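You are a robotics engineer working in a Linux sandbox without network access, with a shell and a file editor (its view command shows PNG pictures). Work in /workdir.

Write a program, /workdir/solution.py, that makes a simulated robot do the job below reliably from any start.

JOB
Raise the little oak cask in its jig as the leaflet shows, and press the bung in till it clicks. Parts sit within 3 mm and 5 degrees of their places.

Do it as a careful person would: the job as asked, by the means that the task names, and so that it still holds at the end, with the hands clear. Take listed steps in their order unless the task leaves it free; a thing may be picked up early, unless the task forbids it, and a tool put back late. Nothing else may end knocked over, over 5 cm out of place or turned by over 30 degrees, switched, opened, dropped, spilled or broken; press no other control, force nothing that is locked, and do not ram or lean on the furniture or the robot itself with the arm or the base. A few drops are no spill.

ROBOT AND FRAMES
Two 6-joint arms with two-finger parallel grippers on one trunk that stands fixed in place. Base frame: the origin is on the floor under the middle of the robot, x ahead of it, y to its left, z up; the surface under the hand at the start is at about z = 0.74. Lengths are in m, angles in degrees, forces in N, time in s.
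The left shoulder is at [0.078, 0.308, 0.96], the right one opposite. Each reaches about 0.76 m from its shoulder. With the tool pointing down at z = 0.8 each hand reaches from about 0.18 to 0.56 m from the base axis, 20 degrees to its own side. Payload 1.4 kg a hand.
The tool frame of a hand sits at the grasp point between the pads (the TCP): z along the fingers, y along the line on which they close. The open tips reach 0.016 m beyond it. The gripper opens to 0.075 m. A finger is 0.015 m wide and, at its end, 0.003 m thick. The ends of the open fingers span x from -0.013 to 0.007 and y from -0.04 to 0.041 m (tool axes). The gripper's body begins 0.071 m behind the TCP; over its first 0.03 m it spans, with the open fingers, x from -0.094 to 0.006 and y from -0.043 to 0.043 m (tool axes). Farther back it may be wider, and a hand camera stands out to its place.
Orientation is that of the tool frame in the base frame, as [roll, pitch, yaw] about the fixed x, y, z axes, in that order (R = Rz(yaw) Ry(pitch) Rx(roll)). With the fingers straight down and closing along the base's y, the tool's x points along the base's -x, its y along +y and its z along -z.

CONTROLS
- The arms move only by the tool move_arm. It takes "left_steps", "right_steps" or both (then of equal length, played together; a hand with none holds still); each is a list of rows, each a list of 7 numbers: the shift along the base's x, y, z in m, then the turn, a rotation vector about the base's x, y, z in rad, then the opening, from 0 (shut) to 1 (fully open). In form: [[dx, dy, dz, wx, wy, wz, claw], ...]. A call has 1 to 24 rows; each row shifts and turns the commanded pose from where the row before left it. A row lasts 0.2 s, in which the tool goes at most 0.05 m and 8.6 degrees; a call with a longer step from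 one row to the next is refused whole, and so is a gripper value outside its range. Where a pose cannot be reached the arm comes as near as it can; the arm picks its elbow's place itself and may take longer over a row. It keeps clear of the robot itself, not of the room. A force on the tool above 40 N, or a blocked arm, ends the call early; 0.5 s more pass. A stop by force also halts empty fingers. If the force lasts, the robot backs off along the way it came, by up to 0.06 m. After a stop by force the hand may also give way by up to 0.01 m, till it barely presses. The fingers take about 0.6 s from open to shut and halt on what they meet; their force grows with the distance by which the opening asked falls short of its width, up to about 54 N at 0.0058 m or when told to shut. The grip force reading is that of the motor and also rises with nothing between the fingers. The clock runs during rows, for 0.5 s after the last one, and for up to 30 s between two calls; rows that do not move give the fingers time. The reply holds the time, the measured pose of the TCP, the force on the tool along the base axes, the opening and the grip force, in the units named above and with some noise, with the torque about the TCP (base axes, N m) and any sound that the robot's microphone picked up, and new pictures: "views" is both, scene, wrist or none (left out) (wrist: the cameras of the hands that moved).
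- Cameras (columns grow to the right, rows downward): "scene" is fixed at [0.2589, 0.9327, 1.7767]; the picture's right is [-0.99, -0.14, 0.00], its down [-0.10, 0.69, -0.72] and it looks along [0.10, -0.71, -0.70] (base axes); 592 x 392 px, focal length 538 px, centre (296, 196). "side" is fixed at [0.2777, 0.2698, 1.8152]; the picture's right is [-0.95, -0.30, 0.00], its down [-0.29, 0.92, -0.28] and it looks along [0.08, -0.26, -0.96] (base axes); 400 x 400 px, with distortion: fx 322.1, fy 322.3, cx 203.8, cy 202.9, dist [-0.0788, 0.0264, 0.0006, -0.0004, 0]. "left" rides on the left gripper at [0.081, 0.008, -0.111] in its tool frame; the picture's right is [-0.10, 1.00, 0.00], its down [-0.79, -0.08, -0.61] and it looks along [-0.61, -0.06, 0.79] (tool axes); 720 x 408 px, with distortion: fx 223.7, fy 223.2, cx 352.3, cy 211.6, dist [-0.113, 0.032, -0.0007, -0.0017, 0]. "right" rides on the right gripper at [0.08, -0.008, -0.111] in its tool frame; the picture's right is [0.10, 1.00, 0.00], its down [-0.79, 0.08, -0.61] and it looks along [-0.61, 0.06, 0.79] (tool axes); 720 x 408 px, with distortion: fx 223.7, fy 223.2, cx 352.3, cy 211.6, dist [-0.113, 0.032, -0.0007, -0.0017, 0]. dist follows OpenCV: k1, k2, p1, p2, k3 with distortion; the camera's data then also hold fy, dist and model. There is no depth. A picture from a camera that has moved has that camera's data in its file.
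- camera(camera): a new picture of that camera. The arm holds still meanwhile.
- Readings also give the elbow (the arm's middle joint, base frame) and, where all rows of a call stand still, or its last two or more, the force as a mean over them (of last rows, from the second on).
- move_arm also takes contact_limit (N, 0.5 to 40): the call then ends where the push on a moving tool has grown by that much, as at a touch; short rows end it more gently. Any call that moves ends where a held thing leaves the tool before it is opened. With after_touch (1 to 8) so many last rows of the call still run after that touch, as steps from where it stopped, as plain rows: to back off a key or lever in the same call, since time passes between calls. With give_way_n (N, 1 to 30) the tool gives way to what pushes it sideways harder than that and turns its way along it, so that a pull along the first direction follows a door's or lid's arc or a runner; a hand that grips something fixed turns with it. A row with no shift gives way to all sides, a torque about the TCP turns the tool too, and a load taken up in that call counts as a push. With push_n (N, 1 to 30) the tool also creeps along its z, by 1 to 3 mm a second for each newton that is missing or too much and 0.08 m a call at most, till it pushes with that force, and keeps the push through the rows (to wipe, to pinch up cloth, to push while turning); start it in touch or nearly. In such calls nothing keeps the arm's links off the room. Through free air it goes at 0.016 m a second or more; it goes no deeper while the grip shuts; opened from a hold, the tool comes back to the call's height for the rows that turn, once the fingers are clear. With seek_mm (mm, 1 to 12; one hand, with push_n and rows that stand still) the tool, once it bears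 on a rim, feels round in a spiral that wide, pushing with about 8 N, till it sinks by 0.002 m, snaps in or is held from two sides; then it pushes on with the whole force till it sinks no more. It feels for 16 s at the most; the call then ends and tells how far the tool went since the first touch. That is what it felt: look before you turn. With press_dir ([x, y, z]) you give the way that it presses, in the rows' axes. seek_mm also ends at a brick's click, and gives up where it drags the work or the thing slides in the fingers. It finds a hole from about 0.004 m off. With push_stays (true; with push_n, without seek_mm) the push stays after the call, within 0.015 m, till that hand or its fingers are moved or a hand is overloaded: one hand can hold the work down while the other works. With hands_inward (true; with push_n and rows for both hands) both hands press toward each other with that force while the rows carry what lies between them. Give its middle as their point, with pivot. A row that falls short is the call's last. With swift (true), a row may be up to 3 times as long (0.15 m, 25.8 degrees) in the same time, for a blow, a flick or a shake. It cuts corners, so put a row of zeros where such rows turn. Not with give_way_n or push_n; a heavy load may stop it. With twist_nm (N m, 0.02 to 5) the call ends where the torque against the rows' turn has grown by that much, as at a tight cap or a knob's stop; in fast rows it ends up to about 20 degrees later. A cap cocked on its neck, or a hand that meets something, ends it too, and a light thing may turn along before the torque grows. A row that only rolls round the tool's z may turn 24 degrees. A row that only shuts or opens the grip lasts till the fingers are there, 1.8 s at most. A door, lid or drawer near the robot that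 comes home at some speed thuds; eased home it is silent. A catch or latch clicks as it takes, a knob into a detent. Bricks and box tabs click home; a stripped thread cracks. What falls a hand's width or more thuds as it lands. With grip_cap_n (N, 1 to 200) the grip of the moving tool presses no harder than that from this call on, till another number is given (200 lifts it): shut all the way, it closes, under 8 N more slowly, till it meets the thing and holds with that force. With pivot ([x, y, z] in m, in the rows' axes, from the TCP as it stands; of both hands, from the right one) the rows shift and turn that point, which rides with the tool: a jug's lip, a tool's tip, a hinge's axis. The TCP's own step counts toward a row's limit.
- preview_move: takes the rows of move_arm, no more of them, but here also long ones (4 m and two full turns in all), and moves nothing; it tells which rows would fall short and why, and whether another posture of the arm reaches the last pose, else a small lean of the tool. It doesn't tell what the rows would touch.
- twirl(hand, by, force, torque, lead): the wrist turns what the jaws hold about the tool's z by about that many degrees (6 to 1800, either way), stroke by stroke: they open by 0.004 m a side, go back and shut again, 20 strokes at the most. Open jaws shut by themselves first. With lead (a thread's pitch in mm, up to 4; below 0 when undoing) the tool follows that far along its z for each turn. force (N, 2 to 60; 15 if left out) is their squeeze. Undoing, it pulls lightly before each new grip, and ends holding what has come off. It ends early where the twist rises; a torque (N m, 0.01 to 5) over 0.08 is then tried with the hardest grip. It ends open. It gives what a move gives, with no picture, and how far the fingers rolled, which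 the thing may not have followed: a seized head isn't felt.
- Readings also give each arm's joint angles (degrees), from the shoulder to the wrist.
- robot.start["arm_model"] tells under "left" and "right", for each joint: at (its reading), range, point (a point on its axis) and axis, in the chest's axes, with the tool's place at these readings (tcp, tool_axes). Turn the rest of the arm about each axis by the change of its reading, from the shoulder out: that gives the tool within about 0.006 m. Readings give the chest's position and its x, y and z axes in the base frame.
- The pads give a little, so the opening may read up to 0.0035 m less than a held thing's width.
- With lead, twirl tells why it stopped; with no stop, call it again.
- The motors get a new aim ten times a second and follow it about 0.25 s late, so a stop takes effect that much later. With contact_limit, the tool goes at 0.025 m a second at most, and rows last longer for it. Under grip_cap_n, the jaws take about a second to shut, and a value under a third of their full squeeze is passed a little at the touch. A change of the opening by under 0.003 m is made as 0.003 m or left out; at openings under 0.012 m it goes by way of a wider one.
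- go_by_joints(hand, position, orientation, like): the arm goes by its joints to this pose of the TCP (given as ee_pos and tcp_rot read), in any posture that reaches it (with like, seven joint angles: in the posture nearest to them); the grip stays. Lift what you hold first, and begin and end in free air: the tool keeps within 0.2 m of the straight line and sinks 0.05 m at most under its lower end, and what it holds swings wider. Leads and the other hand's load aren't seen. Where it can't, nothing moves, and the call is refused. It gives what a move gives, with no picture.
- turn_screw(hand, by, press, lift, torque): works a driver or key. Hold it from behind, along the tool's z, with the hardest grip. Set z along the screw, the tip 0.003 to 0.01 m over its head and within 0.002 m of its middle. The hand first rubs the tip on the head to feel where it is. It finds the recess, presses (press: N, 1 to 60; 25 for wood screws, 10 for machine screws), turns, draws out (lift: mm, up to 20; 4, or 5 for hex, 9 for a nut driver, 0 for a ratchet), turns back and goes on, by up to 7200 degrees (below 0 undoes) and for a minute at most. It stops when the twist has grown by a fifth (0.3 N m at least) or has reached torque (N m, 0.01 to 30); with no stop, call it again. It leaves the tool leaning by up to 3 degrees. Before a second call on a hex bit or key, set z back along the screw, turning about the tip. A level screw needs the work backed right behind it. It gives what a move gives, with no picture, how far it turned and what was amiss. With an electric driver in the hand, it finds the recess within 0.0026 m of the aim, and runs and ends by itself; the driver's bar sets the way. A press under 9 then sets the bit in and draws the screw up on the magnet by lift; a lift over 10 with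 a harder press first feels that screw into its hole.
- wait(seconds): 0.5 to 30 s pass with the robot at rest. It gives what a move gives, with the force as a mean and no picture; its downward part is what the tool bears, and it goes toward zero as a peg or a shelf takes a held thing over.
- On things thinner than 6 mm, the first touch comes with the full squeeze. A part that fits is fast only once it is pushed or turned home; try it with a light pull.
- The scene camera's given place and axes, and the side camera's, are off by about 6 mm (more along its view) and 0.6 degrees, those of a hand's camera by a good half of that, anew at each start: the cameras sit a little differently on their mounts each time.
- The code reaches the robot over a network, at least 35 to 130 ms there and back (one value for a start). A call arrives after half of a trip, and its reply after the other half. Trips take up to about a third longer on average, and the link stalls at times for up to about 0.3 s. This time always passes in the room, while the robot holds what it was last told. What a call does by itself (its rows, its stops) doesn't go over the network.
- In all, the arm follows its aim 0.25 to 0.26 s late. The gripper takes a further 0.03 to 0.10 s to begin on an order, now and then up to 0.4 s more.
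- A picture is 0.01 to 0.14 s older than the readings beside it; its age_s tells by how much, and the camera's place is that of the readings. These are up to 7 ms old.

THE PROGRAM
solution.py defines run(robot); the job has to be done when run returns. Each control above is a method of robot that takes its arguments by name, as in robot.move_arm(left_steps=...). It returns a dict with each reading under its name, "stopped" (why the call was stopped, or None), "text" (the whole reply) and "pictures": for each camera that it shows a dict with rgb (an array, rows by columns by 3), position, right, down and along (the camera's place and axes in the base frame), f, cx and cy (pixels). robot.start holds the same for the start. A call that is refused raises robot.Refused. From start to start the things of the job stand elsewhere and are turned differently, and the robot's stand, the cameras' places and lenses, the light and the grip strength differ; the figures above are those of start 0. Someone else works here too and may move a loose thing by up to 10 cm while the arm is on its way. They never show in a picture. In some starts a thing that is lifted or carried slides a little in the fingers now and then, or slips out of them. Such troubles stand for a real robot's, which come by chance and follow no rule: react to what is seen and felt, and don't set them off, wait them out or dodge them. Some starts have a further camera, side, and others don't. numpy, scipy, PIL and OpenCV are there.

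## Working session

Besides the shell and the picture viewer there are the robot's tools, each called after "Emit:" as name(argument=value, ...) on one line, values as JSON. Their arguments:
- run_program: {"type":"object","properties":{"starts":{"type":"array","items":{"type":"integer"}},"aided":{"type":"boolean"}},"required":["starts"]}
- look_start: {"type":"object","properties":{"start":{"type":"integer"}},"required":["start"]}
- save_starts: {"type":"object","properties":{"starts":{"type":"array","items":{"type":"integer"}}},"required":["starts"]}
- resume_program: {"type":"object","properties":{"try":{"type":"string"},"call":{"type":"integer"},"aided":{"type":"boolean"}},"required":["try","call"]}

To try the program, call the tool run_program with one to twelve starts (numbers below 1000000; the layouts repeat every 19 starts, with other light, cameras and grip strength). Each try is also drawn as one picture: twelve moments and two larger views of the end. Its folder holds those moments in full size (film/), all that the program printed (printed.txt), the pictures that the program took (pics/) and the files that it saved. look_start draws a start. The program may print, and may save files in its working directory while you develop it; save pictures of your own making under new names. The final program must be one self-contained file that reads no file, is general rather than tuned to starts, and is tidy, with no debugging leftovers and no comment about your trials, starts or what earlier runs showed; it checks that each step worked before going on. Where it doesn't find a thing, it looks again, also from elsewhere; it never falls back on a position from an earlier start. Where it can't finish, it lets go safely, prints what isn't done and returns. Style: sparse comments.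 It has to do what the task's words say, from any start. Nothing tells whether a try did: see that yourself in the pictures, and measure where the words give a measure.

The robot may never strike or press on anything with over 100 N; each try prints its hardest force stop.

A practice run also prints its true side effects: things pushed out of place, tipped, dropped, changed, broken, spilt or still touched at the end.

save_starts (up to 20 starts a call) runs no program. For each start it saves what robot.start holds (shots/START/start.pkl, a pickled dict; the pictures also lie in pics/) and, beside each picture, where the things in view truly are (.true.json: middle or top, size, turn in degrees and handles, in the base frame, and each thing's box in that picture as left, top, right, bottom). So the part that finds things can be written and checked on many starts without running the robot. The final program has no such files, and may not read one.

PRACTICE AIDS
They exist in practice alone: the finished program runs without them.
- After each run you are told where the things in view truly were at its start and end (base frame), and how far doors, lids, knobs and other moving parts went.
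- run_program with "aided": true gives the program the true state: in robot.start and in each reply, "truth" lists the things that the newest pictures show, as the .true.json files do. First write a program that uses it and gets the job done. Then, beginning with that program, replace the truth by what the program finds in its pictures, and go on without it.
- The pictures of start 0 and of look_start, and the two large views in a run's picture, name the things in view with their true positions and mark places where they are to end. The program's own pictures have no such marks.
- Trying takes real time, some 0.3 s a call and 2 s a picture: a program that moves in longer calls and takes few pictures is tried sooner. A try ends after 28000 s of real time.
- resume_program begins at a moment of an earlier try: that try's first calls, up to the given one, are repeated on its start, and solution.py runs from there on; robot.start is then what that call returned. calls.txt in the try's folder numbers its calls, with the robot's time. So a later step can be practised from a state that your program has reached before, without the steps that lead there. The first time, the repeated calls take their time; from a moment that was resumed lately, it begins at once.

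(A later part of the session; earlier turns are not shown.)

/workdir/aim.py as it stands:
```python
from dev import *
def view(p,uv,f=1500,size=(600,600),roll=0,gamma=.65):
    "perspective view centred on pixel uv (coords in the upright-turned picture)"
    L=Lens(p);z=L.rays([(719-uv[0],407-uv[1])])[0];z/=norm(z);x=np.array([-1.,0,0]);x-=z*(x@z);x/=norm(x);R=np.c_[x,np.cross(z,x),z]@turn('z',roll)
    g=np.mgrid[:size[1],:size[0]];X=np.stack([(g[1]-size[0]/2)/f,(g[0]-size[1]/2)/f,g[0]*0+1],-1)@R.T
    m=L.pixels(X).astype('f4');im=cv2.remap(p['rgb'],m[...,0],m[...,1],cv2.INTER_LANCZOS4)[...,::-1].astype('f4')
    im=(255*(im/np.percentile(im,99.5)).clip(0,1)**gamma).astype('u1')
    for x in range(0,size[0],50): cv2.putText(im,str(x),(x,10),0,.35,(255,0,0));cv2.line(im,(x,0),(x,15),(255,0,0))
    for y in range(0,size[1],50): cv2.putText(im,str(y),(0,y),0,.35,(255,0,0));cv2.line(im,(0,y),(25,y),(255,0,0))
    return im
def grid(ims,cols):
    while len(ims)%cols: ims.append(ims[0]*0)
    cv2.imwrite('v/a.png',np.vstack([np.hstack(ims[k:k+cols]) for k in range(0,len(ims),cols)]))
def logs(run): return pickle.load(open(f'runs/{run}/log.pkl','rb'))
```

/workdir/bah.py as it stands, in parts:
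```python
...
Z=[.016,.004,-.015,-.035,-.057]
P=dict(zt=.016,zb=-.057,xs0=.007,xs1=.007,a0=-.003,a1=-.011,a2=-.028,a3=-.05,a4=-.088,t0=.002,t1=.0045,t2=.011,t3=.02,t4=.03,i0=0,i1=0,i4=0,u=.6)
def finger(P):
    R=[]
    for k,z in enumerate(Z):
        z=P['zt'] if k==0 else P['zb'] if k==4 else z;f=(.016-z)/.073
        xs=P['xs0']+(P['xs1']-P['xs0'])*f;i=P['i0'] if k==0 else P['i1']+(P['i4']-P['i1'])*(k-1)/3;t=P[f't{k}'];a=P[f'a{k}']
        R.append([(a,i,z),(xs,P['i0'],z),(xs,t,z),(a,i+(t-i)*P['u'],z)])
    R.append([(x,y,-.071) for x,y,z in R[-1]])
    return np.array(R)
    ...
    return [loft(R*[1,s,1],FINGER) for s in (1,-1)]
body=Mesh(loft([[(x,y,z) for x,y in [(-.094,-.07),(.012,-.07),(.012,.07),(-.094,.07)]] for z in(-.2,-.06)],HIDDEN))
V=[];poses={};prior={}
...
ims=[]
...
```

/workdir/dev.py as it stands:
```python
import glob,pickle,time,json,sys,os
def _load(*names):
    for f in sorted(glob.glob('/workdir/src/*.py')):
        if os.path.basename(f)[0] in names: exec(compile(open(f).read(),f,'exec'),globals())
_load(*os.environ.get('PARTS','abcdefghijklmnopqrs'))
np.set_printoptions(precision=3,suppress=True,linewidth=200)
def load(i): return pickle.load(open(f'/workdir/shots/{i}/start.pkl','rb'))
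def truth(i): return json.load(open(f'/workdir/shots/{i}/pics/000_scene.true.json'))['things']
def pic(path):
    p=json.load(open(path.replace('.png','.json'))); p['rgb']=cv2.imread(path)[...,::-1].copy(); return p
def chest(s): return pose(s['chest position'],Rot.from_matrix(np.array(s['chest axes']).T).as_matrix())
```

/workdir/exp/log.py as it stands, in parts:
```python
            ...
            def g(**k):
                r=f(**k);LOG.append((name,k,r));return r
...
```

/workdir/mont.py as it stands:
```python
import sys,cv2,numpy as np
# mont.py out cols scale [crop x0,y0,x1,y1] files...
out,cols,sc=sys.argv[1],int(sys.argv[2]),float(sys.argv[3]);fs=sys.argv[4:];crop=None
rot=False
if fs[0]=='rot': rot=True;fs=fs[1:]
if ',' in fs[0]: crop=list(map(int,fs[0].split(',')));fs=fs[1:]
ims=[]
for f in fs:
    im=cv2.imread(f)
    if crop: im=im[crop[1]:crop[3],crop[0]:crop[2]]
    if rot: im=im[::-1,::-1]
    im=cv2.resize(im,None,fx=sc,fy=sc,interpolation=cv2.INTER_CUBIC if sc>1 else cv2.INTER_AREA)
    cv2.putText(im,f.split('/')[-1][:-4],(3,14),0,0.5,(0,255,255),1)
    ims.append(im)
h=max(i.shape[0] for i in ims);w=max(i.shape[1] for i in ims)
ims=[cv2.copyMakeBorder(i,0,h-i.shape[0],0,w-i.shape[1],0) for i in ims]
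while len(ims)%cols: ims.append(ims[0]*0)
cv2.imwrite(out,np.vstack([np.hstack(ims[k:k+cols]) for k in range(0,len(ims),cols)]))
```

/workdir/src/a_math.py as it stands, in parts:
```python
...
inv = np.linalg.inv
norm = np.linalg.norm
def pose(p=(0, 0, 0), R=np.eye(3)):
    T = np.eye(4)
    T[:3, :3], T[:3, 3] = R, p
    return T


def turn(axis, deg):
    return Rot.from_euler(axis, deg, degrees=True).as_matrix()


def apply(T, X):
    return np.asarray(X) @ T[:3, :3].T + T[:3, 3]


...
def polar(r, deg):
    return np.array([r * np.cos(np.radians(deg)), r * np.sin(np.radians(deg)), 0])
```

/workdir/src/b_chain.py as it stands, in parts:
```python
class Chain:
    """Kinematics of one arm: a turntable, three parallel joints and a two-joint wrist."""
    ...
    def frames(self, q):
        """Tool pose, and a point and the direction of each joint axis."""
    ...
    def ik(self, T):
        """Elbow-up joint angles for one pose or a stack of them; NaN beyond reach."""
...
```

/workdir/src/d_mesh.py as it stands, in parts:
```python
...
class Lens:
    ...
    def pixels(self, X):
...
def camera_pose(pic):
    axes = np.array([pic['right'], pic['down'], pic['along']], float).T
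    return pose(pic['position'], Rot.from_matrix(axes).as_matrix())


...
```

View /workdir/v/a.png

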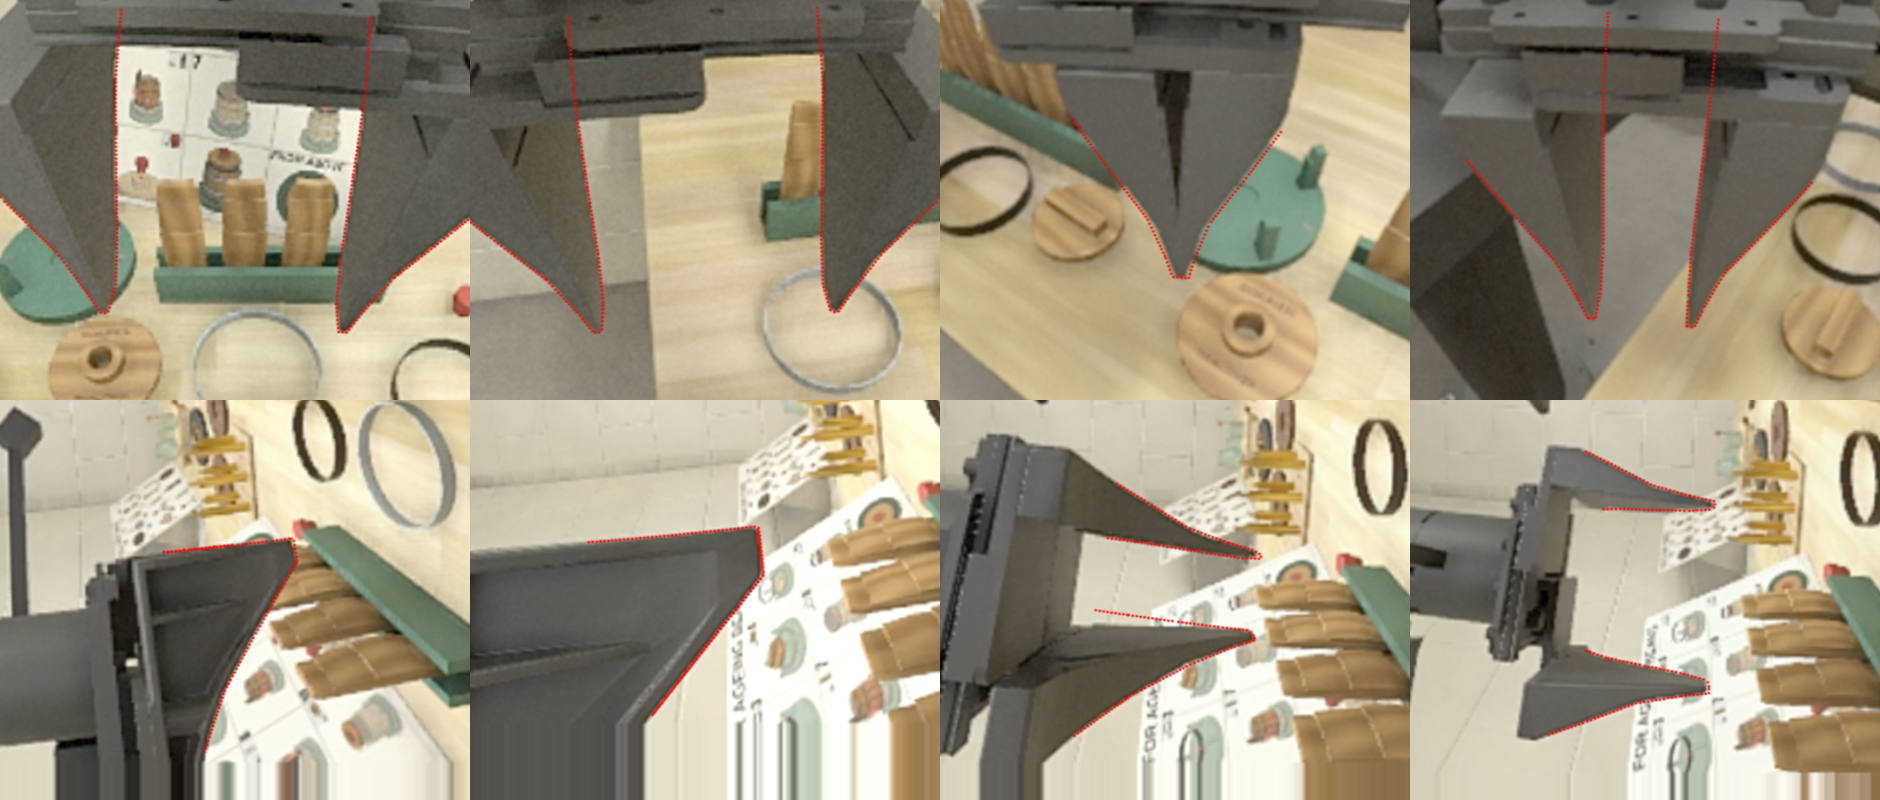

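```bash
cd /workdir && sed -i "s/R.append(\[(a,i,z),(xs,P\['i0'\],z)/R.append([(a,i,z),(xs,P['i0']+P['j']*max(k-1,0)\/3,z)/; s/i4=0,u=.6/i4=0,u=.6,j=.004/; s/for z in(-.2,-.06)/for z in(-.13,-.058)/" bah.py && echo "pickle.dump((P,poses),open('bah.pkl','wb'))" >> bah.py && python3 bah.py 19 && cat > t2.py <<'E'
from aim import *
from scipy.optimize import least_squares
_,poses=pickle.load(open('ba2.pkl','rb'));_,MT=pickle.load(open('bah.pkl','rb'))
def gravity(c,q):
    T,p,a=c.frames(q);W=apply(T,c.wrist)
    M=[(1.5,(p[1]+p[2])/2,1),(1.0,(p[2]+p[3])/2,2),(.45,(p[3]+W)/2,3),(.4,W,4),(.6,apply(T,[-.04,0,-.1]),5)]
    return np.array([sum(m*9.81*np.cross(x-p[j],[0,0,-1])@a[j] for m,x,k in M if k>=j) for j in range(6)])
for s,h in [(7,'right'),(7,'left'),(5,'right'),(5,'left')]:
    st=load(s);c=Chain(st['arm_model'][h],pose(st['chest position']))
    nom=inv(pose(st[h+'_ee_pos'],turn('xyz',st[h+'_tcp_rot'])))@camera_pose(st['pictures'][h])
    D=[(c.ik(camera_pose(pic(f))@inv(nom)),T,f) for f,T in poses.items() if f'start{s}' in f and h in f]
    if not D: continue
    print(s,h,len(D))
    for q,T,f in D: print(f[5:8],f[-13:-9],q.round(0),(c.ik(T@inv(MT[f'{h}{s}']))-q).round(2),gravity(c,q).round(2)[1:])
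E
python3 t2.py
```

```text
8 1.185; 6 0.31; 5 0.221; 4 0.195; 3 0.183; 3 0.18; 2 0.172; 2 0.17; 2 0.169; 
xs1=8.44(0.42) a0=-3.81(0.52) a1=-13.83(0.58) a2=-30.02(0.54) a3=-47.41(0.83) a4=-86.40(2.63) t0=2.71(0.19) t1=4.49(0.15) t2=8.29(0.20) t3=16.43(0.32) t4=24.86(0.44) i0=0.20(0.11) i1=-0.17(0.14) i4=2.58(0.30) u=917.78(50.45) j=4.69(0.76)
left [ 0.146 -0.089 -0.117 -1.115  0.102  0.689] [2.3   1.437 2.351 2.001 0.684 1.03 ]
right [ 1.372 -0.471  0.672 -1.62   0.626  0.842] [2.428 2.192 3.576 1.795 1.131 0.858]
[ 0.587 -2.572 -0.792 -2.491  2.328  0.832] [-1.436 -1.978  5.11  -0.362  0.51   1.133]
7 right 18
004 013_ [26. 43. 48. 62. 92.  5.] [-0.1   0.86 -1.67  1.76 -0.68 -4.34] [10.87  5.26  0.56 -0.01 -0.  ]
004 015_ [27. 65. 32. 58. 92.  3.] [-0.43  1.83 -3.63  2.94 -0.61 -4.2 ] [12.81  5.31  0.52 -0.01  0.  ]
004 016_ [27. 56. 63. 32. 92.  2.] [-0.14  0.84 -1.57  2.25 -0.67 -4.36] [12.13  5.24  0.59 -0.01  0.  ]
004 017_ [ 31.  50.  71.  20. 109.  21.] [-0.48  0.86 -0.96  1.46 -1.16 -4.75] [11.71  5.39  0.78 -0.09  0.  ]
004 018_ [ 31.  46.  65.  28. 110.  23.] [-0.37  1.07 -1.3   1.67 -0.98 -4.56] [11.56  5.58  0.8  -0.1  -0.  ]
004 020_ [ 25.  57.  31.  70. 108.  40.] [ 0.01  2.24 -4.2   2.75 -0.6  -4.5 ] [12.02  5.09  0.46 -0.1  -0.  ]
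004 021_ [14. 46. 54. 68. 95. 16.] [ 0.06  1.35 -2.19  2.01 -0.44 -3.85] [11.01  5.07  0.26 -0.03  0.  ]
004 022_ [14. 28. 92. 21. 99. 11.] [-0.28  0.61 -0.79  1.91 -0.97 -4.16] [ 9.28  5.44  0.8  -0.04 -0.  ]
004 025_ [-6. 42. 56. 70. 90. -4.] [ 0.22  0.98 -2.04  1.99 -0.64 -3.65] [10.6   5.03  0.23 -0.    0.  ]
004 026_ [ -8.  43.  60.  77.  71. -85.] [ 0.11  1.11 -1.99  1.99 -0.91 -3.89] [10.44  4.84  0.02  0.1  -0.  ]
004 028_ [-18.  45.  55.  83.  63. -97.] [-0.19  1.   -1.93  1.77 -0.96 -4.04] [10.59  4.76 -0.05  0.16  0.  ]
004 030_ [-18.  30. 108.  25.  85. -16.] [ 0.46  0.6  -1.29  2.18 -0.69 -3.6 ] [ 8.48  4.36  0.36  0.03 -0.  ]
005 000_ [11.  6. 98. 75. 90. 11.] [  3.   -15.44  23.83 -18.     1.99  -1.11] [ 5.75  4.81 -0.01  0.01 -0.  ]
005 071_ [28. 44. 86. -1. 92.  2.] [-0.34  0.55 -0.79  1.59 -1.08 -4.47] [11.09  5.3   0.98 -0.01 -0.  ]
005 073_ [28. 44. 85. 10. 92.  2.] [-0.5   0.61 -0.87  1.57 -1.   -4.54] [10.93  5.16  0.81 -0.01 -0.  ]
005 074_ [28. 40. 74. 27. 92.  2.] [-0.41  0.77 -0.9   1.55 -0.91 -4.48] [10.86  5.53  0.78 -0.01 -0.  ]
005 075_ [ 25.  65.  16.  72.  74. -31.] [-0.03 -1.57  3.52 -0.68 -0.61 -4.27] [12.52  5.    0.55  0.08  0.  ]
005 077_ [ 0.  0. 99. 70. 89. -1.] [ 0.23  0.8  -0.85  0.94 -1.02 -4.03] [ 5.06  5.03  0.22  0.   -0.  ]
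7 left 6
005 /000 [-25.   6.  99.  76.  91. -24.] [-0.3  -0.72  0.59 -1.55 -0.07 -1.37] [ 5.66  4.78 -0.04 -0.01  0.  ]
005 /147 [37. 56. 36. 49. 94.  5.] [ 0.62 -2.71  4.8  -3.33  1.17 -0.7 ] [12.36  5.51  0.78 -0.02 -0.  ]
005 /148 [37. 55. 62. 13. 98.  7.] [ 0.5  -1.64  2.86 -2.56  1.07 -0.92] [12.45  5.66  0.97 -0.03 -0.  ]
005 /149 [38. 48. 83.  1. 99.  8.] [ 0.57 -1.16  2.14 -2.18  1.12 -0.8 ] [11.4   5.22  0.93 -0.04  0.  ]
005 /151 [38. 55. 39. 46. 98.  9.] [ 0.65 -2.23  3.89 -2.89  1.31 -0.69] [12.34  5.55  0.8  -0.04  0.  ]
005 /152 [19.  5. 95. 71. 94. 19.] [ 0.49 -0.76  0.24 -1.05  0.56 -0.67] [ 5.67  5.01  0.2  -0.02  0.  ]
5 right 6
005 000_ [13.  9. 95. 76. 89. 13.] [  2.86 -12.76  21.64 -16.72   3.91   1.21] [ 6.04  4.81 -0.01  0.01 -0.  ]
005 071_ [28. 44. 85. -0. 92.  2.] [ 0.28  1.65 -2.52  3.09  1.47 -1.23] [11.08  5.34  0.98 -0.01 -0.  ]
005 073_ [28. 44. 85. 11. 92.  2.] [ 0.16  1.73 -2.57  3.04  1.6  -1.3 ] [10.93  5.2   0.82 -0.01  0.  ]
005 074_ [28. 40. 74. 28. 92.  2.] [ 0.16  2.08 -2.75  3.05  1.67 -1.28] [10.83  5.53  0.78 -0.01  0.  ]
005 075_ [ 25.  64.  19.  71.  74. -31.] [ 0.42  2.39  1.69  3.67  1.88 -0.98] [12.47  5.05  0.55  0.09  0.  ]
005 077_ [ 0.  1. 99. 70. 90. -1.] [ 0.89  1.94 -1.52  1.55  1.28 -0.55] [ 5.12  5.03  0.21  0.   -0.  ]
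5 left 6
005 /000 [-25.   6.  94.  81.  91. -24.] [-0.89 -1.18  0.86 -1.93 -0.74 -2.08] [ 5.65  4.77 -0.04 -0.01  0.  ]
005 /147 [37. 55. 38. 48. 94.  5.] [ 0.47 -3.    5.19 -3.82  0.34 -1.04] [12.31  5.52  0.79 -0.02 -0.  ]
005 /148 [37. 56. 61. 13. 99.  8.] [ 0.33 -2.39  4.28 -3.8   0.19 -1.24] [12.51  5.67  0.97 -0.04 -0.  ]
005 /150 [38. 49. 82.  2. 99.  8.] [ 0.3  -1.63  2.81 -2.81  0.06 -1.17] [11.44  5.23  0.93 -0.04  0.  ]
005 /151 [38. 56. 37. 47. 99.  9.] [ 0.61 -3.51  6.32 -4.66  0.53 -1.06] [12.38  5.54  0.81 -0.04  0.  ]
005 /152 [19.  5. 94. 71. 94. 19.] [ 0.27 -1.68  1.38 -2.08 -0.12 -1.04] [ 5.69  5.01  0.2  -0.02  0.  ]
```

```bash
cd /workdir
python3 mont.py v/b.png 3 0.6 rot runs/004_start7/pics/01[5-8]_right.png runs/005_start7/pics/07[13]_right.png; cat > t1.py <<'E'
from aim import *
_,poses=pickle.load(open('ba2.pkl','rb'));out=[]
for f,T in poses.items():
    for a in range(45,360,90):
        X=np.array([.5405,-.05,.78])+polar(.062,a);v=X-T[:3,3];d=norm(v);t=polar(1,a+90);p=pic(f)
        uv=Lens(p).pixels(apply(inv(T),X))
        if 20<uv[1]<200 and 30<uv[0]<690: out.append((abs(v@t)/d/d**.5,f,a,d,np.sign(v@t)))
out.sort(reverse=True);ims=[]
for s,f,a,d,sg in out[:6]:
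    p=pic(f);g=np.mgrid[.055:-.005:600j,.04:.085:450j];X=np.array([.5405,-.05,.7555])+g[1][...,None]*polar(1,a)+g[0][...,None]*[0,0,1]-sg*polar(.006,a+90)
    m=Lens(p).pixels(apply(inv(poses[f]),X)).astype('f4');im=cv2.remap(p['rgb'],m[...,0],m[...,1],cv2.INTER_LANCZOS4)[...,::-1].astype('f4')
    im=(255*(im/np.percentile(im,97)).clip(0,1)**.8).astype('u1')
    for r in range(45,85,5): x=(r-40)*10;cv2.line(im,(x,0),(x,600),(0,0,255)) if r%10==0 else 0;cv2.putText(im,str(r),(x,10),0,.4,(255,0,0))
    for z in range(0,55,10): y=550-z*10;cv2.line(im,(0,y),(450,y),(0,0,255));cv2.putText(im,str(z),(0,y),0,.4,(255,0,0))
    ims.append(im);print(f,a,d)
grid(ims,3)
E
python3 t1.py
```

```text
runs/005_start7/pics/149_left.png 225 0.14840119050921982
runs/005_start5/pics/150_left.png 225 0.1537184589892075
runs/005_start5/pics/073_right.png 135 0.14043570193319976
runs/005_start7/pics/073_right.png 135 0.15250922988254367
runs/005_start7/pics/071_right.png 135 0.13139713041254877
runs/004_start7/pics/016_right.png 135 0.15071304449201464
```

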